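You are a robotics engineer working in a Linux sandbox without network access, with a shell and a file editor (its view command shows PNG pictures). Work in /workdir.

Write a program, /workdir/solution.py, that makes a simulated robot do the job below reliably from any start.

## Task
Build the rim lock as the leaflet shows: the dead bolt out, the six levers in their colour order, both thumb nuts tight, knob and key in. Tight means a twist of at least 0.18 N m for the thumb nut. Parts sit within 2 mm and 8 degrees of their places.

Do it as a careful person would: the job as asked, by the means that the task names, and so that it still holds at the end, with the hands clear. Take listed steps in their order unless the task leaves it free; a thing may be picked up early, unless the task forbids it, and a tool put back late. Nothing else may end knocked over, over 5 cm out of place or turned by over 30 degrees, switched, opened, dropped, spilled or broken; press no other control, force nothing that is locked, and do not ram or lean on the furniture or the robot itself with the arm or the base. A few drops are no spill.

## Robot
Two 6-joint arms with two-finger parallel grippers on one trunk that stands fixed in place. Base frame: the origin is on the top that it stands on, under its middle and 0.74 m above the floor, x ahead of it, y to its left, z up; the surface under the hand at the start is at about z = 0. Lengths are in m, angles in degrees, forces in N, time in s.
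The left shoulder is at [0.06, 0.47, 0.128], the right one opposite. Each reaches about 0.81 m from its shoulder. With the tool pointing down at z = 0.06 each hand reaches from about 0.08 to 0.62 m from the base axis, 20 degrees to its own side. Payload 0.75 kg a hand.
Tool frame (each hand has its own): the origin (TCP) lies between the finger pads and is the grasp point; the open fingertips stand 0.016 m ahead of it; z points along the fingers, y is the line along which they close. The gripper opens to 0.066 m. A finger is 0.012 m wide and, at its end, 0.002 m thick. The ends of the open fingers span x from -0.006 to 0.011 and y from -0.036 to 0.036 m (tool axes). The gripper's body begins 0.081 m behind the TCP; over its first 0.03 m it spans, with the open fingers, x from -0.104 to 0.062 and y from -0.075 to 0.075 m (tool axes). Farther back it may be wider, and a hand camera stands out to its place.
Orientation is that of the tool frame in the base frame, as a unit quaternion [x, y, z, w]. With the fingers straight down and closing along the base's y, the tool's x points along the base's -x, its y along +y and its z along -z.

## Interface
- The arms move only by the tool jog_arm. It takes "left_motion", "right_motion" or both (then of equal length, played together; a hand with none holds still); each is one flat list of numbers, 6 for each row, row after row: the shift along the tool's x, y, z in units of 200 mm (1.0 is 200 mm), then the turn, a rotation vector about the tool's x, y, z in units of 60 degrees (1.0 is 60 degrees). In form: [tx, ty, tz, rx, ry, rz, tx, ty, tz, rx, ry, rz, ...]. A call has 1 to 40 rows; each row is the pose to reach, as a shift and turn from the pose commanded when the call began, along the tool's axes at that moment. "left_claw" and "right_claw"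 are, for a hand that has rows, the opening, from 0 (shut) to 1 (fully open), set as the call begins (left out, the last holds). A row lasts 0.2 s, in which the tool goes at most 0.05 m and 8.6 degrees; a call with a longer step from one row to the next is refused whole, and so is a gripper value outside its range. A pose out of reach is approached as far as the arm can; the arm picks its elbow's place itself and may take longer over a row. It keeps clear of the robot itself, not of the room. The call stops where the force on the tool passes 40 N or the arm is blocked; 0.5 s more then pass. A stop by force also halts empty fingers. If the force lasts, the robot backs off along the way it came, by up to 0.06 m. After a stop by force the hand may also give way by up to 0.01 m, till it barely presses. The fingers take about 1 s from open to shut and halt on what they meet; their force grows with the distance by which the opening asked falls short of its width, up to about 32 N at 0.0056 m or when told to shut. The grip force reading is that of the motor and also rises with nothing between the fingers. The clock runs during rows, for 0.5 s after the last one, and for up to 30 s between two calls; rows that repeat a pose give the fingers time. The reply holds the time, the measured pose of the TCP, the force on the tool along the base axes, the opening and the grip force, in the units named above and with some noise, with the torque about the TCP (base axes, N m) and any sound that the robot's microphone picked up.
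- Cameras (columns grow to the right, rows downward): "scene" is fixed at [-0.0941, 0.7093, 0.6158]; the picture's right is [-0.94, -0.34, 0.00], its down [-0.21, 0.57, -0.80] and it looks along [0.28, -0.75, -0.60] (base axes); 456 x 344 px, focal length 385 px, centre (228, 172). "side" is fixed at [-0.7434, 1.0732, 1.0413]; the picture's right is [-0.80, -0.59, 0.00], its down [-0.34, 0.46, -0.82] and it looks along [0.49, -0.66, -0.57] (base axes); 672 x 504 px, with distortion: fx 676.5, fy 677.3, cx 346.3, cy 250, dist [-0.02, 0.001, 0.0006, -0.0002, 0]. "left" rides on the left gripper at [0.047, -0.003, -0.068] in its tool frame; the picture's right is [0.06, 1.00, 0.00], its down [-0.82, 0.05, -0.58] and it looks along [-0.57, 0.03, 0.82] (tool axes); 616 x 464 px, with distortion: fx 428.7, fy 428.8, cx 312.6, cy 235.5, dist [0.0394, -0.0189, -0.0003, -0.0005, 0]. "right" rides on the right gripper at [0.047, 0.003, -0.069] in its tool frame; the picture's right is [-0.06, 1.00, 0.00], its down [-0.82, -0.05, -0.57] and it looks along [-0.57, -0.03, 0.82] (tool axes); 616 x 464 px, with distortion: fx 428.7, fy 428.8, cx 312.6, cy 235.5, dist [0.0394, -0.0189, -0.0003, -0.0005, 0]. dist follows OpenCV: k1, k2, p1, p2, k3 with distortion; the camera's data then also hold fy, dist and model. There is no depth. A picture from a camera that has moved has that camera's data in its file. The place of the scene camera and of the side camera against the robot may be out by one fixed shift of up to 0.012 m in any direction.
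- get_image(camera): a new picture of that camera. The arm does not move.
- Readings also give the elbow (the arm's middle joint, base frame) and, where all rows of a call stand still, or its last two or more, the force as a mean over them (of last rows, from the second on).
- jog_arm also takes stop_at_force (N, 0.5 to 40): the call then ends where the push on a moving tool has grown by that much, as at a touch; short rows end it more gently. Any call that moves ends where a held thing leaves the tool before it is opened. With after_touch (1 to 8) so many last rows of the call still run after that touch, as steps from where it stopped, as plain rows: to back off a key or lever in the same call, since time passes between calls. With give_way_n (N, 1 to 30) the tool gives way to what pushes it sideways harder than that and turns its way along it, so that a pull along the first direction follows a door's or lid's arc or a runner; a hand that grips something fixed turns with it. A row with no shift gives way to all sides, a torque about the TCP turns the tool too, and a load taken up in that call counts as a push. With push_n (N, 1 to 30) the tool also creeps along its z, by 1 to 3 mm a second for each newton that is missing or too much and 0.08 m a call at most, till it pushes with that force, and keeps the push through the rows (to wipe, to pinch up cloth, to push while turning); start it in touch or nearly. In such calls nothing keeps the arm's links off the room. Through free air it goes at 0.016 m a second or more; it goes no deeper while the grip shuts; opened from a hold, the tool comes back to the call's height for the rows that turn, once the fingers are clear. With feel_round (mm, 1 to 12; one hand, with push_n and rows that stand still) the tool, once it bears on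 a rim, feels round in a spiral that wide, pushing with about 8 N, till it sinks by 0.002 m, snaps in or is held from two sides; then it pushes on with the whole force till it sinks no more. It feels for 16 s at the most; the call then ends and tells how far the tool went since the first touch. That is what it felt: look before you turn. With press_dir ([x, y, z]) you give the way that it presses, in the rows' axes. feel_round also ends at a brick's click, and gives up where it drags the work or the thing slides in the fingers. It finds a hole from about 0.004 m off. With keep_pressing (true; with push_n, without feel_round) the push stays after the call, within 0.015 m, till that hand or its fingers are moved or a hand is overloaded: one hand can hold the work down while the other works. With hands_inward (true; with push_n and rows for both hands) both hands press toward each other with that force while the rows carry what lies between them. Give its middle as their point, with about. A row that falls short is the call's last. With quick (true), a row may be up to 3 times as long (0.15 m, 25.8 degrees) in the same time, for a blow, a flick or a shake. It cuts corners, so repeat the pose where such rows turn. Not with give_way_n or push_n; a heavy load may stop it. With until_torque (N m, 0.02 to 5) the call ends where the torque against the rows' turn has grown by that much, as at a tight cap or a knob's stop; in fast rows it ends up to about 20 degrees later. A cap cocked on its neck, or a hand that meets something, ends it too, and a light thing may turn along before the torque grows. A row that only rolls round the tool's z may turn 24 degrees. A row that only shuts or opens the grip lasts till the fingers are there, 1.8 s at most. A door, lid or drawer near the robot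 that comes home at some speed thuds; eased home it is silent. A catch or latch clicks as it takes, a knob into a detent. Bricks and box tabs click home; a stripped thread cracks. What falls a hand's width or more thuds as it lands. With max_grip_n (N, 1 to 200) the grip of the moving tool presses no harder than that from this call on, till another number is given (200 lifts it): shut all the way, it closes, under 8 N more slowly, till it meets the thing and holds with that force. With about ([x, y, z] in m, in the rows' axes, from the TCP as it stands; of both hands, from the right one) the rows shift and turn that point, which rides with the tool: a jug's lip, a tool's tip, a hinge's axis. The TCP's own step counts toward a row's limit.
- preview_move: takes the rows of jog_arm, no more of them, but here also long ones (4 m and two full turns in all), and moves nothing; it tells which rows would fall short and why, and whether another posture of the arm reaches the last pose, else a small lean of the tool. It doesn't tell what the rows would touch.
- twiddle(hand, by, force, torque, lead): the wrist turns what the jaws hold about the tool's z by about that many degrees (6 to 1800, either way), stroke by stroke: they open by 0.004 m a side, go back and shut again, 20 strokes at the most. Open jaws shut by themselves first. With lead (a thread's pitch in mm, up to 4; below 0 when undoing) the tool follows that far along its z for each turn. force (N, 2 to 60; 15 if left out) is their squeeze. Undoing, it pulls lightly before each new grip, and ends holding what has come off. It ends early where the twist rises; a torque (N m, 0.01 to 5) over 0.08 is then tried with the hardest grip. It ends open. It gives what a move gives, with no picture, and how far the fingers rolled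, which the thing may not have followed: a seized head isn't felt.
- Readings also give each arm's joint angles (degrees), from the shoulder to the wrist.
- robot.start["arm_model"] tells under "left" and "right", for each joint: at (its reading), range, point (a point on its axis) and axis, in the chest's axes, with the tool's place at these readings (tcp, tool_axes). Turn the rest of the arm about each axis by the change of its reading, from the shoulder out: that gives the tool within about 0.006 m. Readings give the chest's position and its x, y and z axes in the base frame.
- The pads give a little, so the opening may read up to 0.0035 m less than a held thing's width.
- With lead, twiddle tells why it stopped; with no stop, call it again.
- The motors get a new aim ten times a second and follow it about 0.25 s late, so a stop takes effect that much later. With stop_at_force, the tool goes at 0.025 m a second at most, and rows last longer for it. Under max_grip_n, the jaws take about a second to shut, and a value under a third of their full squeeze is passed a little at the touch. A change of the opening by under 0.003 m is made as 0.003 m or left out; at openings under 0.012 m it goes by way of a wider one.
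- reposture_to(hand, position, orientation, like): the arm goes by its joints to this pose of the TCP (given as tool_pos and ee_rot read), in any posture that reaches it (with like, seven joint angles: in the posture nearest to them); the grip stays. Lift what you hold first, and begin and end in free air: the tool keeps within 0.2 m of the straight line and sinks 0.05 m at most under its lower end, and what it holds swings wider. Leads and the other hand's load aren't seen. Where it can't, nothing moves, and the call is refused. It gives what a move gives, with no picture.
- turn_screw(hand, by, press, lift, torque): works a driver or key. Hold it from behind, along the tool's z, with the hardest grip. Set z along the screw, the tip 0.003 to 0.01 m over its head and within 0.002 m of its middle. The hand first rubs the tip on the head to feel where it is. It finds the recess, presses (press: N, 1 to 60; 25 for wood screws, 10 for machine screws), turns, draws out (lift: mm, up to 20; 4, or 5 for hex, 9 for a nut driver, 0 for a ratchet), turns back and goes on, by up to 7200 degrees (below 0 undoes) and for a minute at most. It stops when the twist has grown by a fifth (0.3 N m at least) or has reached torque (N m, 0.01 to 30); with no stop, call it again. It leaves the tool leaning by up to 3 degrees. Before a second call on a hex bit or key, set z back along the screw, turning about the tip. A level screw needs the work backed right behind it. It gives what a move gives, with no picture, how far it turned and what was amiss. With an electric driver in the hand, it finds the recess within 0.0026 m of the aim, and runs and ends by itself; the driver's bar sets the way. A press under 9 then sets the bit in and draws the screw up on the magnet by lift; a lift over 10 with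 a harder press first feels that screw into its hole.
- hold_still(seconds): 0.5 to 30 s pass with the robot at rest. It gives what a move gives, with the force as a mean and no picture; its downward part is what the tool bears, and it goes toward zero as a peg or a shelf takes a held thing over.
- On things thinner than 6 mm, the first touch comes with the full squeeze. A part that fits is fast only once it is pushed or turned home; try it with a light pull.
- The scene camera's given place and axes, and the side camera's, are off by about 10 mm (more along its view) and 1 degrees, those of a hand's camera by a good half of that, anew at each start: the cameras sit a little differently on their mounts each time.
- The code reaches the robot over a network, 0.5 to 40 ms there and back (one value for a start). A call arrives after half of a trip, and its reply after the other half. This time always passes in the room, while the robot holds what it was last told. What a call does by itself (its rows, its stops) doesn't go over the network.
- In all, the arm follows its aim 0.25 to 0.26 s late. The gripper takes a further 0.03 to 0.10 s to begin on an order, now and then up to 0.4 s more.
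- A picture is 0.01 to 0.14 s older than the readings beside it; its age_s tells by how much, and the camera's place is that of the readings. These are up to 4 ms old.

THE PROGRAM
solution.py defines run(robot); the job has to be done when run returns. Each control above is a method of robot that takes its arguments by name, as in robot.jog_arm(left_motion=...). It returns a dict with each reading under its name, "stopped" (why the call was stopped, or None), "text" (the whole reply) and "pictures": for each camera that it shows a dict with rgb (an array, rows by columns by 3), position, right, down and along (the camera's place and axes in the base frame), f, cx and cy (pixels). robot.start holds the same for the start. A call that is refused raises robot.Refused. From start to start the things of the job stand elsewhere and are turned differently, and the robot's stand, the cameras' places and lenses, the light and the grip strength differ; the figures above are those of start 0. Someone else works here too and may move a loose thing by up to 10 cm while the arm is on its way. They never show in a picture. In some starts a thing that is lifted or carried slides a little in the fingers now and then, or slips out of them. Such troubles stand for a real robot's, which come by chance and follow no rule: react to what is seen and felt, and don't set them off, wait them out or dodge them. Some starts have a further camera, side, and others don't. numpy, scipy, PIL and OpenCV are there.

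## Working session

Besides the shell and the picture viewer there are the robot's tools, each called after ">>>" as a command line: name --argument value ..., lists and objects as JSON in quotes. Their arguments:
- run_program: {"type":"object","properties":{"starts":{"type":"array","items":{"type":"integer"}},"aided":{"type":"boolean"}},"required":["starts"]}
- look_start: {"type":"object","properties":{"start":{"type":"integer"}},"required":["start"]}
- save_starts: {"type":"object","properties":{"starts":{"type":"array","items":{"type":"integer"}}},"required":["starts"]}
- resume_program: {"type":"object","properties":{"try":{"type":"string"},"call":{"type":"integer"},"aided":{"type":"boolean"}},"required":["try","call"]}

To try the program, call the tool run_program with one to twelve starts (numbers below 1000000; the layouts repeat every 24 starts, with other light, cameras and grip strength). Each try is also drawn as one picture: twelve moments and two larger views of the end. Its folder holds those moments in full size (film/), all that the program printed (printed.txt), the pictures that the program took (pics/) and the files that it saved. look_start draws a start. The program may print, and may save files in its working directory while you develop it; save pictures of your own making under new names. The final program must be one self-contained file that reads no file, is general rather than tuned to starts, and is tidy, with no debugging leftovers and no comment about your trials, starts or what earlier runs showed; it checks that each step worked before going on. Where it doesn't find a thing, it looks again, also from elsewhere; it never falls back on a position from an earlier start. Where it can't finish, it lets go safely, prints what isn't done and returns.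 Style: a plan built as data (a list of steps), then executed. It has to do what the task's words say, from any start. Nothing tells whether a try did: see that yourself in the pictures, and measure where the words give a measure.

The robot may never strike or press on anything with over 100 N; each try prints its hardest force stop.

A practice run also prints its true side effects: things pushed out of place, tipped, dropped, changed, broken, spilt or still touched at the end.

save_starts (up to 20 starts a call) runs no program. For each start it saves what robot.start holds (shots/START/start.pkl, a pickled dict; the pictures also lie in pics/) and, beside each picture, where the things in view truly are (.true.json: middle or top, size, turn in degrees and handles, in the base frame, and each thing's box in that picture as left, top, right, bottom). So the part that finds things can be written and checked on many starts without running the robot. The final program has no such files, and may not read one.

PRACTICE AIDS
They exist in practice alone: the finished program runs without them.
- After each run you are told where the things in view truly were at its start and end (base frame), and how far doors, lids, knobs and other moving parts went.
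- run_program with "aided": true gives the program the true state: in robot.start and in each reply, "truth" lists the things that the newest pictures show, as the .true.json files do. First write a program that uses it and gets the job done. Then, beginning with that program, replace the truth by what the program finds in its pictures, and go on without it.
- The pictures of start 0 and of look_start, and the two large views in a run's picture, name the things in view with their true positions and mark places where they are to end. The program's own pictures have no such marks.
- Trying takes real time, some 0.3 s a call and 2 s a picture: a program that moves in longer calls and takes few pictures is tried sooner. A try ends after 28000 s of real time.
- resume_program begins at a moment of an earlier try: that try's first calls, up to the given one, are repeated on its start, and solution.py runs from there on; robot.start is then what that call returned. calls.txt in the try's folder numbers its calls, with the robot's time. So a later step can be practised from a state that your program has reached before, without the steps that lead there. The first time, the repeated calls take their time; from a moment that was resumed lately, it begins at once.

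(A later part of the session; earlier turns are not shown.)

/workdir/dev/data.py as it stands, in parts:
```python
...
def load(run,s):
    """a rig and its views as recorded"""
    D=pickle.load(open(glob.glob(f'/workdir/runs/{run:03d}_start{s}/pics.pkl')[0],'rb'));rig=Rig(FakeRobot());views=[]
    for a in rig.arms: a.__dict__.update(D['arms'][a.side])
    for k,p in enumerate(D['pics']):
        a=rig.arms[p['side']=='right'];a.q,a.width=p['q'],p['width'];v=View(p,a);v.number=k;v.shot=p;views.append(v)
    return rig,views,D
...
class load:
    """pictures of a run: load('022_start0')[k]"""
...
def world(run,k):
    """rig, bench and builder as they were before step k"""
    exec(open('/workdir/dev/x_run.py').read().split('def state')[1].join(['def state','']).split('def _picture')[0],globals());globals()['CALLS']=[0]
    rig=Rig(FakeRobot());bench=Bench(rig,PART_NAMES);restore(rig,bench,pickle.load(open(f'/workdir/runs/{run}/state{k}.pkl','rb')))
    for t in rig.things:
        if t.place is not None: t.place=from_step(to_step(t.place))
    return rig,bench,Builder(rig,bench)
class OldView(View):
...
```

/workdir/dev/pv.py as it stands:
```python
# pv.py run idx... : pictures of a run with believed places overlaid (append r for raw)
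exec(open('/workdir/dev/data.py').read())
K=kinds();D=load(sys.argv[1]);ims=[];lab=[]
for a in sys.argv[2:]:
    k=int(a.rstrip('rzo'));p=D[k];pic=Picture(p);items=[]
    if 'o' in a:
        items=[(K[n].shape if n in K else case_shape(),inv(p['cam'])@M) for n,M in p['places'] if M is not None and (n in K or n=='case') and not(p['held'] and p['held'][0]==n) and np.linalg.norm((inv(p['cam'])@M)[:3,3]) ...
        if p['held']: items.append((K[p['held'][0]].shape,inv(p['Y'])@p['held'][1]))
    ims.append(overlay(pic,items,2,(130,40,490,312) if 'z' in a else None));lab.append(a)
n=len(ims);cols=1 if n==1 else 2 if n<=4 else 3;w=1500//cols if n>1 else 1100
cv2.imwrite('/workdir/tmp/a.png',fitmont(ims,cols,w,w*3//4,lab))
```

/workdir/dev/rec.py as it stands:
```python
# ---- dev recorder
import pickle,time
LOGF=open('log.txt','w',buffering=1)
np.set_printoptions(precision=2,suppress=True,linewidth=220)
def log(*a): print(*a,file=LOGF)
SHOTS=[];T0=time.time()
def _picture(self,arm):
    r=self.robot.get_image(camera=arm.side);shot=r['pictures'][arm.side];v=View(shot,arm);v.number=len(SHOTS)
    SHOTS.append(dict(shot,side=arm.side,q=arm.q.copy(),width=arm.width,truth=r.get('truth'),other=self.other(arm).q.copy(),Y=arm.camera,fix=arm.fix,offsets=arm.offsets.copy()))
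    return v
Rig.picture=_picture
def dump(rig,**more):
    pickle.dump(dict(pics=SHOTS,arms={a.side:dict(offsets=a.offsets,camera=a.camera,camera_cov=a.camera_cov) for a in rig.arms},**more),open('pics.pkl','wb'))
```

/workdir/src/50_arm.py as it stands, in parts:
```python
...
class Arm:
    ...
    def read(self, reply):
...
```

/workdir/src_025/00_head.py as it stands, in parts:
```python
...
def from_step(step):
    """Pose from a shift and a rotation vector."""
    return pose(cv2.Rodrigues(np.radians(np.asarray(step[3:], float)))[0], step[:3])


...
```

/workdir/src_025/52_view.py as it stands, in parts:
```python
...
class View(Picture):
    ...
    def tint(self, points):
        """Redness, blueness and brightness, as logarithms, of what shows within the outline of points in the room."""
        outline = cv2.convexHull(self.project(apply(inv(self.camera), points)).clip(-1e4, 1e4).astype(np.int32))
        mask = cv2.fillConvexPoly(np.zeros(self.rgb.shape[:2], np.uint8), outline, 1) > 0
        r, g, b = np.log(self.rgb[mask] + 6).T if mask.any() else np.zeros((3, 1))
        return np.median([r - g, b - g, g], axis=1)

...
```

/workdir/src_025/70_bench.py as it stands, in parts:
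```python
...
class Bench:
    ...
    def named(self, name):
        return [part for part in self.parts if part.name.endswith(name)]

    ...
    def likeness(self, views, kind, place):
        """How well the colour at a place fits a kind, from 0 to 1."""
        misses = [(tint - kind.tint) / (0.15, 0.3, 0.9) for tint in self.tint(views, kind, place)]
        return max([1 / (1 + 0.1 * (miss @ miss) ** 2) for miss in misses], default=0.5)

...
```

```bash
cd /workdir && sed -n "/==== step 20 /,/==== step 21 /p" runs/026_start12/log.txt | cut -c1-140 | grep -v "before grip\|after grip\|\] -\|False False\|  lower"; grep "^knob\|^follower" runs/026_start12/log.txt; cat > tmp/t1.py <<'E'
exec(open('/workdir/dev/data.py').read())
rig,bench,b=world('026_start19',10);D=load('026_start19');part=bench.named('key bush')[0]
for k in (28,29,30,32,33,34,36,40):
    v=OldView(D[k],rig);P=part.place if k>31 else from_step([155.39,-387.25,-0.04,-1.82,0.04,-1.86]);print(k,v.arm.side,bench.tint([v],part.kind,P),bench.likeness([v],part.kind,P))
E
python3 tmp/t1.py; python3 dev/pv.py 026_start19 30z 32z 33z 40z
```

```text
==== step 20 knob call 398 cpu 128 real 959
[404 p72] inspect knob 2 0.42 [-18.72  25.33  -0.14   1.15  -1.96   3.13]
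[407 p73] inspect knob 3 0.37 [ -4.51  21.98  -1.53 -14.11  -8.22  82.5 ]
[424 p78] inspect knob 2 None None
[426 p79] inspect knob 3 0.34 [-12.2   31.46  14.93  -1.53   3.28  67.41]
[440 p84] inspect knob 2 None None
[443 p85] inspect knob 3 None None
[488 p105] inspect knob 2 0.68 [ -27.26 -214.5     1.21   -0.12    0.25   82.48]
[488 p105] move ('right', np.float64(1.5), 53.8, 0, 45.8, 0, 24, 24)
[491 p106] knob 0.65 399 [-0.4  -1.05  1.13  0.08  0.26  2.69]
[500 p107] in hand 0.6 0.6 0.77 331 [  0.01  -0.25   0.19 -10.39   0.19 -24.71]
[500 p107] case 0.73 246 [ 0.67 -0.34  0.4  -0.06 -0.35  0.11]
[500 p107] follower 0.0 0 [0. 0. 0. 0. 0. 0.]
[502 p108] in hand 0.75 0.74 0.74 332 [ 0.05  0.02 -0.02  0.33 -0.01  0.69]
[502 p108] case 0.75 255 [ 0.52 -0.13 -0.27  0.47 -0.09 -0.13]
[502 p108] follower 0.0 0 [0. 0. 0. 0. 0. 0.]
[507 p108] over [ -0.31  -0.24 -36.39   0.26   0.73  -0.6 ] 0 46
[518 p109] case 0.79 212 [-1.29  0.31 -0.73 -0.34  0.08  0.37]
[518 p109] knob 0.74 307 [ 1.64 -0.52  0.84 -0.15 -0.25  0.46]
[518 p109] seated [ 1.49 -0.43  0.84 -0.15 -0.25  0.46] 1.0
==== step 21 call 518
follower [ -20.83 -156.82    7.61   66.34  -59.75  -59.31]
knob [-69.4  -43.67  -1.82  40.91  52.2   90.85]
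28 right [array([ 0.66, -0.69, -1.1 ], dtype=float32)] 0.9193339287052769
29 right [array([ 0.62, -0.56, -0.72], dtype=float32)] 0.9727282102974155
30 right [array([ 0.47, -0.43, -0.03], dtype=float32)] 0.5709641616796617
32 right [array([ 0.21, -0.28,  0.38], dtype=float32)] 0.059682177438216695
33 right [array([ 0.  , -0.01, -0.51], dtype=float32)] 0.01503636355857976
34 right [array([ 0.03, -0.01, -0.54], dtype=float32)] 0.017634457474538894
36 left [array([ 0.59, -0.52, -0.69], dtype=float32)] 0.9452347819030115
40 left [array([ 0.53, -0.5 , -0.16], dtype=float32)] 0.8406941345992012
```

View /workdir/tmp/a.png

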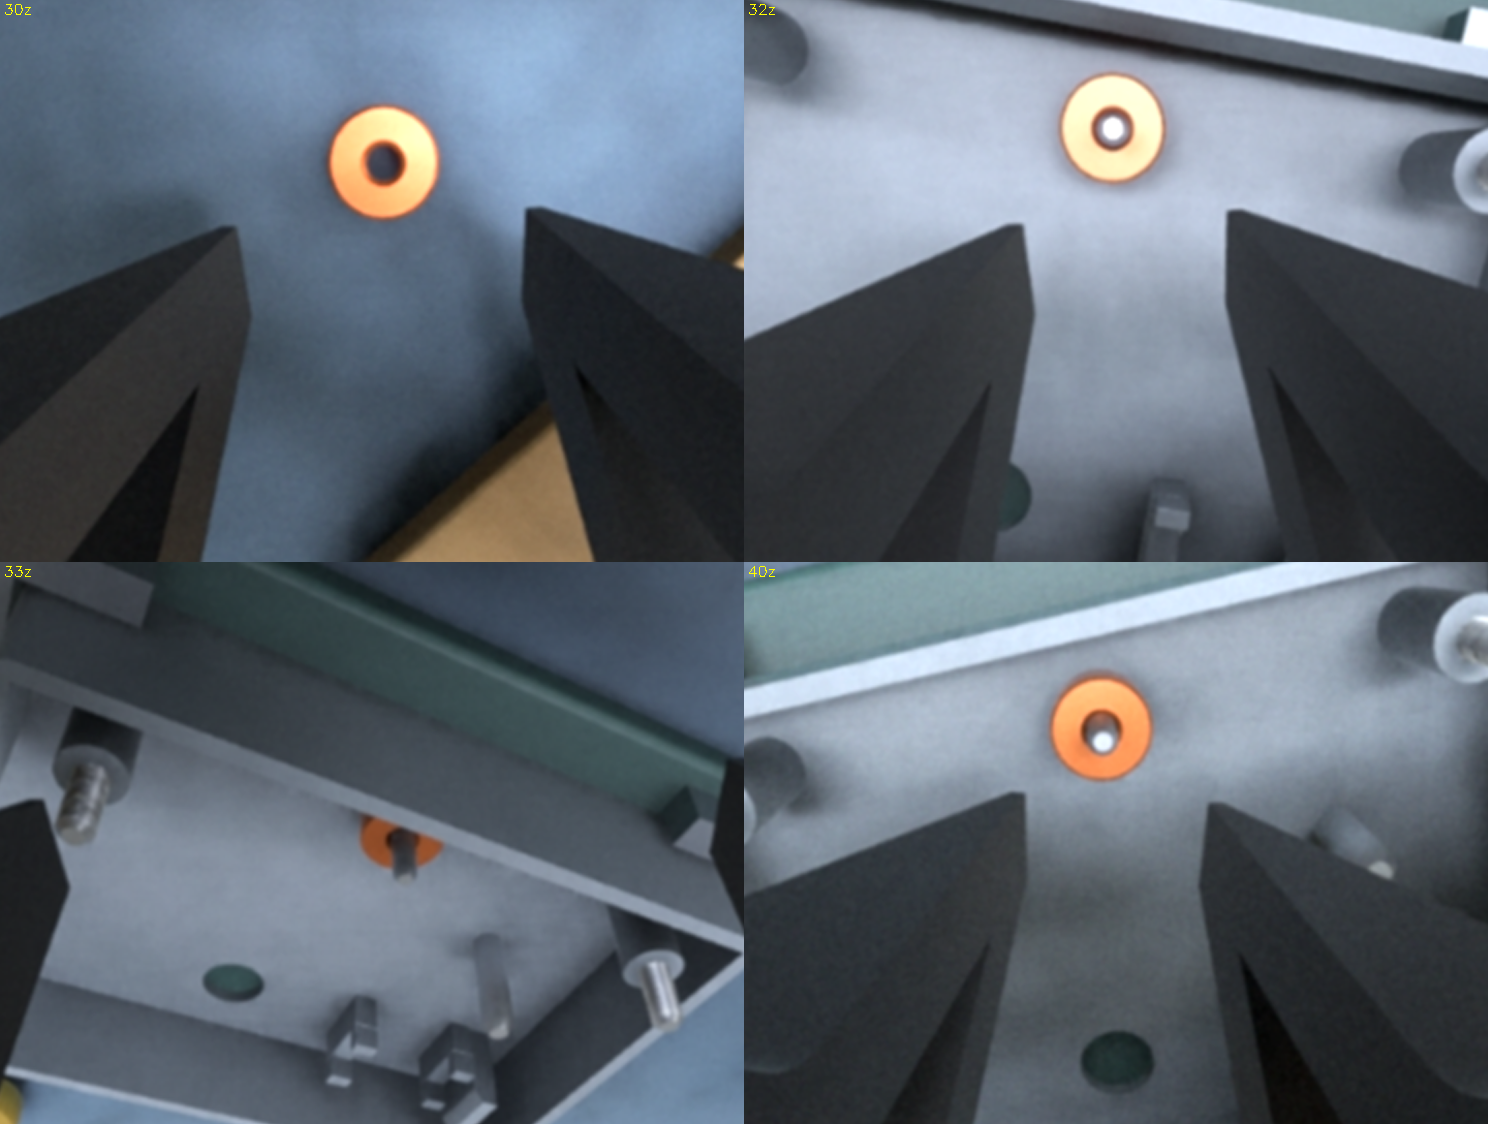

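```bash
cd /workdir && wc -l src/* && cat mk.sh && cat src/50_arm* src/65_kinds*
```

```text
   102 src/00_head.py
   133 src/10_shape.py
   131 src/20_picture.py
    63 src/25_chart.py
    55 src/30_kin.py
   200 src/40_models.py
   210 src/50_arm.py
   107 src/52_view.py
    39 src/55_calib.py
   148 src/60_rig.py
   130 src/65_kinds.py
   330 src/70_bench.py
   133 src/75_planner.py
   188 src/80_fitter.py
   279 src/85_builder.py
    57 src/90_plan.py
    16 src/95_run.py
  2321 total
#!/bin/bash
# mk.sh LAST [run step]
cd /workdir
cat src/*.py dev/rec.py dev/x_run.py > solution.py
echo "LAST=$1" >> solution.py
if [ -n "$2" ]; then echo "RESUME=('$2',$3)" >> solution.py; grep "==== step $3 " runs/$2/log.txt; else echo "RESUME=None" >> solution.py; fi
python3 -c "import ast;ast.parse(open('solution.py').read())"
# ---------------------------------------------------------------- arms

class Snag(Exception):
    """Something went wrong that another go may mend."""


class Lost(Exception):
    """Something went wrong that no further go will mend."""


FULL_OPENING = 66.0
CAUTION = 3  # room to spare between the hand and the arm's base, until the robot asks for more
JOINT_SCATTER = 0.15  # of the place where a joint comes to rest
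STICKY = np.array([1, 1, 1, 0, 0, 1], bool)  # joints whose friction holds them while others move
JOINT_SETS = [np.flatnonzero((a, b, c, 1, 1, d)) for a, b, c, d in itertools.product((0, 1), repeat=4)]


class Arm:
    """Drives one arm in a closed loop on its readings.  Its poses are true ones, as far as they are calibrated."""

    def __init__(self, rig, side):
        self.rig, self.side = rig, side
        self.offsets = np.zeros(15)  # shift of the shoulder, zeros of the joints, step from the tool to the hand
        self.fix = np.eye(4)  # what the last picture adds to that
        # A joint stands while its aim leads it by less than a dead band: the band's middle and half width.
        self.band = np.array([(0, 0.27), (-1.0, 0.72), (-0.45, 0.42), (0, 0.1), (0, 0.15), (0, 0.4)])
        self.band_cov = np.array([spread(*s) for s in ((.1, .1), (.5, .2), (.3, .12), (.05, .03), (.1, .05), (.1, .1))])
        self.q = self.aim = self.width = self.force = self.twist = None
        self.camera = self.camera_cov = None  # the camera in the hand, as its pictures of the fingers have it
        self.held = self.in_hand = self.hold_width = None
        self.gripping = False
        self.caution = CAUTION

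    def read(self, reply):
        q = np.array(reply[self.side + "_joint angles"])[[0, 1, 3, 4, 5, 6]] * JOINT_SIGN[self.side]
        tool = pose(Rotation.from_quat(reply[self.side + "_ee_rot"]).as_matrix(),
                    np.array(reply[self.side + "_tool_pos"]) * 1000)
        frames, weights = links(self.side, q), np.repeat([1 / 0.1, 1 / 0.06], 3)
        rates = joint_rates(frames, frames[-1]) * weights[:, None]
        miss = to_step(inv(frames[-1]) @ tool) * weights
        self.q = q + np.linalg.solve(rates.T @ rates + np.eye(6) / 0.03 ** 2, rates.T @ miss)
        self.width = reply[self.side + "_grip_width"] * 1000
        self.force = np.array(reply[self.side + "_contact_force"])
        self.twist = -tool[:3, 2] @ reply[self.side + "_wrist_torque"]

    def chain(self, q):
        """The true frames of the links and of the hand, for a reading."""
        frames = [at(*self.offsets[:3]) @ f for f in links(self.side, q + self.offsets[3:9])]
        return frames[:6] + [frames[6] @ from_step(self.offsets[9:])]

    @property
    def hand(self):
        return self.fix @ self.chain(self.q)[-1]

    @property
    def lost_hold(self):
        return self.width < self.hold_width - min(3, self.hold_width / 2)

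    def bulk(self, opening=None):
        """The hand, at least as wide as this opening, with what it holds."""
        shape = Shape().add(hand_bulk(round(max(self.width, opening or 0))))
        return shape.add(self.held.shape, self.in_hand, edges=False) if self.held else shape

    def joints_for(self, hand):
        tool = at(*-self.offsets[:3]) @ inv(self.fix) @ hand @ inv(from_step(self.offsets[9:]))
        q = joint_angles(self.side, tool)
        return None if q is None else q - self.offsets[3:9]

    def room_at(self, q):
        """Roughly how many degrees or millimetres a posture is from the limits of the joints and of the robot's body."""
        return -np.inf if q is None else min(joint_room(q), base_room(self.side, q) - self.caution)

    def take_aim(self):
        """Makes the robot's own aim a known one, with the arm staying where it is."""
        for _ in range(2):
            self.aim = self.q + self.band[:, 0]
            tool = tool_pose(self.side, self.aim)
            if not self.rig.call("reposture_to", hand=self.side, position=(tool[:3, 3] / 1000).tolist(),
                                 orientation=Rotation.from_matrix(tool[:3, :3]).as_quat().tolist())["stopped"]:
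                break
        self.doubt_sag(0.15)

    def play(self, aims, opening=None, **options):
        """Sends aims for the joints, one row each."""
        back = inv(tool_pose(self.side, self.aim))
        rows = [to_step(back @ tool_pose(self.side, aim)) / np.repeat([200, 60], 3) for aim in aims]
        options[self.side + "_motion"] = np.ravel(rows).tolist()
        if opening is not None:
            options[self.side + "_claw"] = float(np.clip(opening / FULL_OPENING, 0, 1))
            self.gripping = opening == 0
        reply = self.rig.call("jog_arm", **options)
        self.aim = aims[-1]
        if reply["stopped"]:
            self.take_aim()
            if "until_torque" in options and "torque" in reply["stopped"]:
                return False
            raise Snag("the arm was stopped: " + str(reply["stopped"]))
        if "out of reach" in reply["text"]:
            self.caution += 6 * ("body" in reply["text"])
            self.take_aim()
            raise Snag("the arm could not follow its way")
        return True

    def roll(self, angle, stride, **options):
        """Turns the last joint to an angle in rows of a given stride; tells whether no torque ended that."""
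        aims = np.linspace(self.aim, np.r_[self.aim[:5], angle], int(abs(angle - self.aim[5]) / stride) + 2)[1:]
        aims = np.vstack([aims, aims[-1:]])
        return all(self.play(aims[k:k + 40], **options) for k in range(0, len(aims), 40))

    def check_arrival(self):
        if np.abs(self.aim - self.band[:, 0] - self.q).max() > 4:
            self.take_aim()
            raise Snag("the arm fell short of its aim")

    def doubt_sag(self, amount):
        self.band_cov[:, 0, 0] += (amount * np.array([0.3, 1, 0.7, 0.2, 0.5, 0.2])) ** 2

    def ways(self, change):
        return np.where(STICKY, np.sign(change), np.clip(change / 0.5, -1, 1))

    def aim_for(self, q, change):
        return q + self.band[:, 0] + self.ways(change) * self.band[:, 1]

    def learn_band(self, change, moved):
        """Takes in how far the aim leads each joint that went freely, or that should have gone and did not."""
        self.doubt_sag(0.03 + 0.01 * np.abs(moved[1:3]).sum())
        for j, way in enumerate(self.ways(change)):
            h = np.array([1, way])
            surprise = self.aim[j] - self.q[j] - h @ self.band[j]
            if not STICKY[j] or moved[j] * way > 0.08 or surprise * way > 0:
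                gain = self.band_cov[j] @ h / (h @ self.band_cov[j] @ h + JOINT_SCATTER ** 2)
                self.band[j] += gain * np.clip(surprise, -0.8, 0.8)
                self.band_cov[j] -= np.outer(gain, h @ self.band_cov[j])

    def follow(self, path, pace=1.0, free=True, taut=False, **options):
        """Moves through joint postures; if taut, the joints first take up their slack, so that they start together."""
        aims, before, last = [self.aim], self.q, self.q
        for q in path:
            change = np.where(np.abs(q - last) > 0.05, q - last, 0)
            if taut and q is path[0]:
                aims.append(self.aim_for(last, change))
            begin, end, last = aims[-1], self.aim_for(q, change), q
            coarse = [tool_pose(self.side, a) for a in np.linspace(begin, end, 7)]
            steps = np.array([to_step(inv(a) @ b) for a, b in zip(coarse, coarse[1:])])
            rows = 6 * np.linalg.norm(steps.reshape(-1, 2, 3), axis=2).max(axis=0) / (45, 8) / pace
            aims += list(np.linspace(begin, end, int(np.ceil(rows.max() + 1e-6)) + 1)[1:])
        if len(aims) == 2 and np.abs(aims[1] - aims[0]).max() < 0.4:
            # the motors ignore so small a change, so slacken the shoulder's aim on the way
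            aims.insert(1, aims[1] + [0, -0.4 if change[1] >= 0 else 0.4, 0, 0, 0, 0])
        aims += [aims[-1]] * (1 if len(aims) < 5 else 2)
        for k in range(1, len(aims), 20):
            self.play(aims[k:k + 20], **options)
        if free:
            self.learn_band(change, self.q - before)

    def glide(self, goal, pace=0.25, **options):
        """Moves the hand along a straight line."""
        path = [self.joints_for(hand) for hand in line(self.hand, goal)]
        if min(map(joint_room, path)) < 0:
            raise Snag("a straight move leads out of reach")
        self.follow(path, pace, taut=True, **options)

    def lift(self, height, **options):
        """Raises the hand; close to the arm's base it backs off along its fingers instead."""
        goals = raised(self.hand, height), self.hand @ at(0, 0, -1.3 * height)
        self.glide(max(goals, key=lambda goal: min(8, self.room_at(self.joints_for(goal)))), **options)

    def work_fingers(self, opening, relax=True):
        """Opens or shuts the fingers; if relaxed first, no joint is then on the point of moving."""
        rest = self.q + self.band[:, 0] if relax else self.aim
        self.play([rest] * 3)
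        self.play([rest] * 5, opening)

    def stir(self, tip, reach):
        """Wriggles a frame on the hand with the wrist, by up to reach in x, y and heading, while the arm bears on."""
        frames = self.chain(self.q)
        rates = joint_rates(frames, frames[-1] @ tip)[[0, 1, 5], 3:]
        turns = np.linspace(0, 1, 17)[1:]
        moves = np.sin(np.pi * turns) ** 0.7 * np.array([np.cos(17 * turns), np.sin(17 * turns), np.sin(11 * turns)])
        wrist = np.linalg.lstsq(rates, moves * np.array(reach)[:, None], rcond=0.02)[0].T
        self.play([self.aim + np.r_[0, 0, 0, offset] for offset in wrist] + [self.aim])

    def miss(self, goal, tip):
        """The step that is left for a frame on the hand, in the goal's axes."""
        return -to_step(inv(goal) @ self.hand @ tip)

    def posture_near(self, goal, tip, allowed):
        """A posture that takes a frame on the hand to a goal close by, with few joints: each adds its scatter."""
        frames = self.chain(self.q)
        rates = joint_rates(frames, frames[-1] @ tip) / np.array(allowed)[:, None]
        miss, options = self.miss(goal, tip) / allowed, []
        for chosen in JOINT_SETS:
            a, q = rates[:, chosen], self.q.copy()
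            step = np.linalg.solve(a.T @ a + 0.05 * np.eye(len(chosen)), a.T @ miss)
            q[chosen] += step
            options.append((np.sum((a @ step - miss) ** 2) + np.sum((a * JOINT_SCATTER) ** 2), q))
        return min(options, key=lambda option: option[0])[1]

    def nudge(self, goal, tip, allowed, **options):
        self.follow([self.posture_near(goal, tip, allowed)], pace=0.15, **options)

    def settle(self, goal, tip, allowed, goes=8, **options):
        """Nudges until the frame on the hand is as near the goal as allowed; tells whether it is."""
        for _ in range(goes):
            if np.all(np.abs(self.miss(goal, tip)) <= allowed):
                return True
            self.nudge(goal, tip, allowed, **options)
        return bool(np.all(np.abs(self.miss(goal, tip)) <= allowed))


# ---------------------------------------------------------------- the kinds of parts

class Grip:
    """Where the hand is in a part's axes, how wide the part is there, how little that is liked,
    and how far the part may lean when it is let go and yet come to stand."""

    def __init__(self, place, width, cost=0.0, topple=8):
        self.place, self.width, self.cost, self.topple = place, width, cost, topple
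        self.pitch = np.degrees(np.arctan2(-place[2, 0], -place[2, 2]))  # of the part's foot toward the camera


def grips(point, width, depth, turns, pad=PAD_MIDDLE, **how):
    """Grips on a point of a part that lies this far behind the fingertips, turned so from straight down."""
    return [Grip(at(*point) @ turned @ rx(180) @ at(-pad, 0, depth - FINGER_TIP), width, **how) for turned in turns]


def spins(step):
    return [rz(angle) for angle in range(0, 360, step)]


def pitched(pitches, step=360):
    return [spin @ ry(pitch) for spin in spins(step) for pitch in pitches]


def slanted(*angles):
    """The hand leans toward the part's x, with its camera on either side."""
    return [ry(angle) @ spin for angle in angles for spin in spins(180)]


def bar_grips(x, z, width, depth, end):
    """Grips on a bar 17.5 high: from above, and to right it from its back or from a side."""
    found = grips((x, 0, z), width, depth, slanted(0)) + grips((x, 0, 6), width, 2, slanted(180), cost=3)
    found += grips((end, 0, 8.75), width, 3, slanted(*OVERTURNED), cost=3, topple=68)
    for side in (1, -1):
        found += grips((x + 3, -6 * side, 8.75), 17.5, 3, [rx(90 * side) @ spin for spin in spins(180)], cost=3, topple=46)
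    return found


def lever_grips():
    found = grips((49, 0, 1.25), 24, 2.5, slanted(0, 180)) + grips((14, 0, 1.25), 24, 2.5, slanted(0, 180), cost=1)
    for x, side in ((46, 1), (18, -1)):
        found += grips((x, 0, 1.25), 24, -1.5, slanted(*np.multiply(side, OVERTURNED)), cost=3, topple=72)
    return found


def end_grips(middle, length, turns):
    """Grips on the ends of a round part that lies on its side, which serve only to move it."""
    return grips((0, 0, middle), length, 2.5, [turned @ rx(90) @ spin for turned in turns for spin in spins(180)],
                 cost=3, topple=0)


class Rest:
    """A way for a part to lie, at any heading: by itself, or leaning on something."""

    def __init__(self, tilt=0, rolls=(0,), period=360, leaning=False):
        self.poses, self.period, self.leaning = [rx(tilt) @ rz(roll) for roll in rolls], period, leaning

    def turns(self, size):
        return [rz(yaw) @ tilted for tilted in self.poses for yaw in np.arange(0, self.period, min(15, 450 / size))]


def leaning(tilts, rolls=(0,)):
    return [Rest(tilt, rolls, leaning=True) for tilt in tilts]


class Kind:
    """A shape with its grips, the ways it may lie, the turns that leave it as it is, and a patch of its colour."""

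    def __init__(self, shape, grips, tint, rests, twins=(np.eye(4),), patch=None, plain=0.45, blind=()):
        self.shape, self.tint, self.twins, self.rests = shape, np.array(tint), twins, rests
        self.blind = blind  # turns that hardly show from above
        self.plain = plain  # how well it matches a picture at the least
        self.grips = [grip for grip in grips if shape.gap(hand_bulk(grip.width + 2), grip.place) > 0]
        self.patch = shape.corners[0] if patch is None else patch
        self.size = np.linalg.norm(np.ptp(shape.hull, axis=0))
        self.middle = (shape.hull.min(axis=0) + shape.hull.max(axis=0)) / 2
        self.round = len(twins) >= 24


class Part(Thing):
    def __init__(self, name, kind):
        super().__init__(name, kind.shape)
        self.kind, self.cov, self.grip = kind, None, None
        self.sure = False  # whether it is still thought to lie at its place


LEVER_TINTS = {"red": (0.95, -0.1, -0.35), "white": (0.05, -0.05, 0.55), "blue": (-0.35, 0.55, 0),
               "black": (0.05, 0, -0.5), "green": (-0.75, -0.5, 0.15), "purple": (0.45, 0.55, -0.15)}
ANY_PITCH, OVERTURNED, ANY_SIDE = range(-180, 180, 10), (125, 130, 135, 140), (0, 90, 180, 270)


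def kinds():
    def flips(height):
        return spins(15) + [spin @ at(0, 0, height) @ rx(180) for spin in spins(15)]

    lever, patch = (lever_shape(), lever_grips()), np.c_[rectangle(10, 19, -8, 8), np.full(4, LEVER_THICKNESS)]
    flat = [Rest(), Rest(180)] + leaning((20, 160), ANY_SIDE)
    bar = flat + [Rest(90, (0, 180))]
    hub = [grip for spin in spins(15) for grip in grips((*FOLLOWER_HOLE, 9), 28, 3.5, [spin], cost=3 * abs(spin[0, 1]))]
    return {
        **{colour + " lever": Kind(*lever, tint, flat, patch=patch) for colour, tint in LEVER_TINTS.items()},
        "dead bolt": Kind(dead_bolt_shape(), bar_grips(29, 14.5, 21.4, 3, 50), (0, 0, 0), bar),
        "key bush": Kind(ring_shape(6.96, 2.3, 0, 8.5),
                         grips((0, 0, 5), 13.9, 2.5, pitched(ANY_PITCH), topple=30) + end_grips(4.25, 8.5, spins(360))
                         + grips((0, 0, 8.5), 13.9, 2.5, pitched((-80, -65, 65, 80)), cost=3, topple=30),
                         (0.7, -0.6, -0.3), [Rest(period=1), Rest(90, period=180)] + leaning([50]), flips(8.5)),
        "packing washer": Kind(ring_shape(8, 3.34, 0, 2.5), grips((0, 0, 1.25), 16, 2, pitched([0])), (0, 0, 0),
                               [Rest(period=1)] + leaning([30]), flips(2.5)),
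        "latch": Kind(latch_shape(), bar_grips(15, 16, 26, 2.2, 18), (0.2, -1, 0), bar),
        "latch spring": Kind(spring_shape(), grips((0, 0, 0), 9, 2, pitched([0])), (0, 0, 0),
                             [Rest(period=180)] + leaning([25], [90]),
                             [spin @ rx(roll) for spin in spins(180) for roll in (0, -12, 12)], plain=0.3),
        "follower": Kind(follower_shape(),
                         grips((0, 0, 18), 16.5, 3, pitched(ANY_PITCH, 15)) + end_grips(9.7, 24.2, spins(15))
                         + grips((0, 0, 16), 16.5, 3, slanted(70, 80, 90, 100), topple=40), (-0.05, 0.05, 0),
                         [Rest(), Rest(180), Rest(90, [4]), Rest(90, [176]), Rest(120, [90])]
                         + leaning([90], (45, 90, 135)) + leaning([60], (0, 90, 180))),
        "cover": Kind(cover_shape(), hub, (0, 0, 0), [Rest()] + leaning([15], ANY_SIDE)),
        "thumb nut": Kind(nut_shape(), grips((0, 0, 8), 24.9, 3, pitched(ANY_PITCH), pad=0, topple=35), (0.2, -1, 0),
                          [Rest(period=1), Rest(180, period=1), Rest(90)] + leaning((30, 60, 120, 150)), spins(15)),
        "key": Kind(key_shape(), grips((0, 0, 48), 4.1, 5, [rz(90) @ turned for turned in pitched((0, 15), 180)])
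                    + grips((0, 0, 45.5), 27.8, -0.7, slanted(-45, -40, 40, 45), cost=1)
                    + grips((0, 0, 49.5), 27.8, 1.7, slanted(-90, 90), cost=3), (0, 0, 0),
                    [Rest(), Rest(90, (90, -90))] + leaning((70, 110), (90, -90))),
        "knob": Kind(knob_shape(), grips((0, 0, 58), 39.8, 4, pitched(range(-36, 60, 12), 15)), (0, 0, -1),
                     [Rest(period=90), Rest(73, (0, 45))] + leaning((60, 85)), spins(90),
                     blind=[rz(angle) for angle in (-30, -15, 15, 30, 45)]),
    }
```

```bash
cd /workdir && cat src/80_fitter*
```

```text
# ---------------------------------------------------------------- handling parts

ARM_DOUBT = spread(0.8, 0.8, 0.8, 0.25, 0.25, 0.25)  # of a calibrated camera's place
CASE_PLAY = spread(0.8, 0.8, 0, 0, 0, 0.4)
PADS = at(PAD_MIDDLE, 0, FINGER_TIP - 3)
SLIDES = spread(1, 0.3, 0.8, 1, 3, 1), spread(4, 0.5, 4, 4, 14, 4)  # of a part between the pads: usual, and after a slip
# What is tried, one after another, where a part does not sink: lifting it off to come down so far aside, and stirring so far.
COAXING = (None, 0), (None, 0), (None, 1.5), (0, 0), (0.8, 0), (-0.8, 0), (0, 2.2), (1.5, 0), (-1.5, 0), (0, 2.8)


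def note(*words):
    pass


class Handler:
    """Takes parts up and puts them down, looking before and after."""

    def __init__(self, rig, bench):
        self.rig, self.bench, self.snagged = rig, bench, False

    def in_sight(self, view, *without):
        """What may hide a thing in this view, the part in the hand included."""
        arm, blockers = view.arm, view.blockers(self.rig.standing(*without))
        if arm.held and arm.held not in without:
            blockers.append((arm.held.shape, inv(arm.camera) @ arm.in_hand, 1.5))
        return blockers

    def landmark(self):
        """What shows of the case, with its cover once that is on, and the things that this stands for."""
        case, cover = self.bench.case, self.bench.named("cover")[0]
        if cover.seat is not None:
            return Shape().add(case.shape).add(cover.shape), (case, cover)
        return case.shape, (case,)

    def set_by_case(self, view):
        """Sets the hand's place right by the case in a view; what is off in the level is partly put down to the case."""
        arm, case, (shape, things) = view.arm, self.bench.case, self.landmark()
        place, _, fit = view.observe(shape, case.place, ARM_DOUBT + CASE_PLAY, self.in_sight(view, *things))
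        note("case", fit.score, fit.count, to_step(inv(case.place) @ place))
        if fit.score < 0.3 or fit.count < 40:
            return False
        seen = to_step(inv(case.place) @ inv(view.fix) @ place)
        shift = level(case.place @ from_step(seen * (0.6, 0.6, 0, 0, 0, 0.5)) @ inv(case.place), 0)
        for thing in self.bench.lock():
            thing.place = shift @ thing.place
        arm.fix = view.fix = case.place @ inv(place) @ view.fix
        return True

    def look_at_part(self, view, part, doubt):
        """Refines the place of a part that lies somewhere; tells whether it showed there."""
        place, cov, fit = view.observe(part.shape, part.place, part.cov + doubt, self.in_sight(view, part))
        note(part.name, fit.score, fit.count, to_step(inv(part.place) @ place))
        if fit.score > part.kind.plain:
            part.place, part.cov = place, cov
        return fit.score > part.kind.plain

    def look_in_hand(self, view):
        """Finds how the part sits between the fingers."""
        arm, part = view.arm, view.arm.held
        axes, blockers = carry(inv(arm.in_hand) @ PADS), view.blockers([])
        usual, slipped = (view.observe(part.shape, arm.hand @ arm.in_hand, part.cov + axes @ slide @ axes.T, blockers)
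                          for slide in SLIDES)
        best = slipped if slipped[2].score > usual[2].score + 0.06 else usual
        if best[2].score < part.kind.plain + 0.1:
            for angle, depth in itertools.product((-40, -20, 0, 20, 40), (0, 5)):
                guess = arm.hand @ PADS @ at(0, 0, depth) @ ry(angle) @ inv(PADS) @ arm.in_hand
                other = view.observe(part.shape, guess, part.cov + axes @ SLIDES[1] @ axes.T, blockers)
                best = other if other[2].score > best[2].score + 0.1 else best
        if part.kind.blind:
            doubt = best[1] + spread(.3, .3, .3, .5, .5, 6)
            best = max((view.observe(part.shape, best[0] @ spin, doubt, blockers) for spin in (np.eye(4), *part.kind.blind)),
                       key=lambda option: option[2].score)
        place, cov, fit = best
        note("in hand", usual[2].score, slipped[2].score, fit.score, fit.count, to_step(inv(PADS) @ inv(arm.hand) @ place @ inv(arm.in_hand) @ PADS))
        if fit.score > 0.7 * part.kind.plain:
            arm.in_hand, part.cov = inv(arm.hand) @ place, cov

    def check_hold(self, arm):
        if arm.lost_hold:
            raise Snag(f"the {arm.held.name} slipped")

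    def grasp(self, part, move):
        """Looks at a part from just above it and shuts the fingers on it."""
        arm, grip, short = move.arm, move.grip, move.take.short
        turned = inv(part.place) @ move.take.place
        arm.take_aim()
        self.rig.travel(arm, move.take.place @ grip.place @ at(0, 0, -HOVER), move.take.opening)
        if not self.look_at_part(self.rig.picture(arm), part, ARM_DOUBT):
            raise Snag(f"the {part.name} is not where it was")
        tips = at(PAD_MIDDLE, 0, FINGER_TIP)
        goal = raised(part.place, short) @ turned @ grip.place @ tips
        arm.glide(goal @ at(0, 0, -14) @ inv(tips))
        arm.settle(goal @ at(0, 0, -14), tips, (2, 1.3, 4, 2, 2, 2), goes=3)
        arm.glide(goal @ at(0, 0, -2.5) @ inv(tips))
        if short:
            # a thin part is taken with the fingertips resting on what it lies on
            arm.settle(raised(goal, 1), tips, (1.3, 1.3, 1.5, 1.5, 2, 1.5), goes=4)
            for _ in range(2):
                arm.nudge(raised(goal, -short - 0.5), tips, (1, 1, 1, 1.5, 2, 1.5), free=False)
        else:
            arm.settle(goal, tips, (1.3, 1.5, 0.7, 1.5, 2, 1.5))
        note("before grip", arm.miss(goal, tips), short, arm.force)
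        if np.linalg.norm(arm.miss(goal, tips)[:3]) > 4:
            raise Snag(f"the fingers did not get to the {part.name}")
        arm.work_fingers(0, relax=not short)
        note("after grip", arm.miss(goal, tips), arm.width)
        if not -4.5 < arm.width - grip.width < 2 or arm.width < 1.5:
            raise Snag(f"the fingers did not close on the {part.name} as they should")
        arm.held, arm.in_hand, arm.hold_width = part, inv(arm.hand) @ part.place @ turned, arm.width
        off = (inv(grip.place) @ inv(arm.in_hand))[1, 3]
        arm.in_hand, part.cov, part.grip = at(0, off, 0) @ arm.in_hand, spread(.3, .3, .3, .5, .5, .5), grip
        arm.doubt_sag(0.2)

    def take(self, part, move):
        self.grasp(part, move)
        move.arm.lift(30, pace=0.2)
        self.check_hold(move.arm)

    def lower(self, arm, goal, tip, start, end, play, enough):
        """Feels a frame on the hand down onto a goal, from one height to another; tells whether it got near enough."""
        height, stalls, allowed = -arm.miss(goal, tip)[2], 0, (*play[:2], 0.5, 1, 1, play[2])
        while height > end + (enough if stalls else 0.7) and stalls < len(COAXING):
            (aside, stirring), stride = COAXING[stalls], 3.0 if height > start - 4 or stalls else 6.0
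            led = at(aside or 0, 0, 0) @ tip
            if aside is not None:
                arm.nudge(raised(goal, height + 2.5), led, allowed, free=False)
            arm.nudge(raised(goal, max(end - 0.5 - stalls, height - stride)), led, allowed, free=False)
            if stirring and -arm.miss(goal, tip)[2] > height - 1:
                arm.stir(tip, stirring * np.array([1, 1, play[2]]))
            self.check_hold(arm)
            last, height = height, -arm.miss(goal, tip)[2]
            note("  lower", stalls, arm.miss(goal, tip), arm.force)
            stalls = 0 if last - height > 1 else stalls + 1
        return height < end + enough

    def let_go(self, arm, opening, place):
        arm.work_fingers(opening)
        arm.held.place, arm.held = place, None
        arm.doubt_sag(0.2)

    def back_off(self, arm):
        arm.glide(arm.hand @ at(0, 0, -HOVER - 5))

    def held_grip(self, arm):
        return Grip(inv(arm.in_hand), round(arm.hold_width + 1), topple=arm.held.grip.topple)

    def set_down(self, arm):
        """Puts the part in the hand on a free spot of the table, as upright as it can."""
        part = arm.held
        self.look_in_hand(self.rig.picture(arm))
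        grip = self.held_grip(arm)
        leave = Planner(self.rig, self.bench, part).put_aside(arm, grip)
        if leave is None or not self.rig.way(arm, raised(leave.place, 20) @ grip.place):
            return self.leave_here(arm)
        note("set down", to_step(leave.place), lean(leave.place), leave.short, 180 - lean(leave.place @ grip.place))
        self.rig.travel(arm, raised(leave.place, 20) @ grip.place)
        self.check_hold(arm)
        goal = at(*leave.place[:3, 3])
        tip = arm.in_hand @ inv(leave.place) @ goal
        arm.glide(raised(goal, leave.short + 6) @ inv(tip))
        self.lower(arm, goal, tip, 6, leave.short - 1.5, (3, 3, 5), 4)
        self.let_go(arm, leave.opening + 4, leave.place)
        self.back_off(arm)

    def leave_here(self, arm):
        """Lowers the part in the hand to whatever is under it, and lets it go."""
        start, room, load = arm.hand, self.rig.room(arm), arm.bulk()
        depth = next(depth for depth in itertools.count(0, 2) if room.gap(load, raised(start, -depth - 2)) < 0)
        arm.glide(raised(start, -depth))
        self.let_go(arm, arm.width + 7, arm.hand @ arm.in_hand)
        arm.glide(start)

    def recover(self, arm):
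        """Gets a hand clear after a snag, with nothing in it."""
        arm.take_aim()
        if arm.held and arm.lost_hold:
            part, place = arm.held, arm.hand @ arm.in_hand
            point = apply(place, part.kind.middle)
            floor = CASE_STOREYS[1] if covers(self.bench.case, point) else self.bench.support(point)
            part.place, arm.held = raised(place, min(0, floor + 6 - point[2])), None
        if not arm.held and arm.width > 1 and arm.gripping:
            arm.work_fingers(arm.width + 7)
        if arm.hand[2, 3] < 100:
            arm.lift(35)
        if arm.held:
            self.set_down(arm)
```

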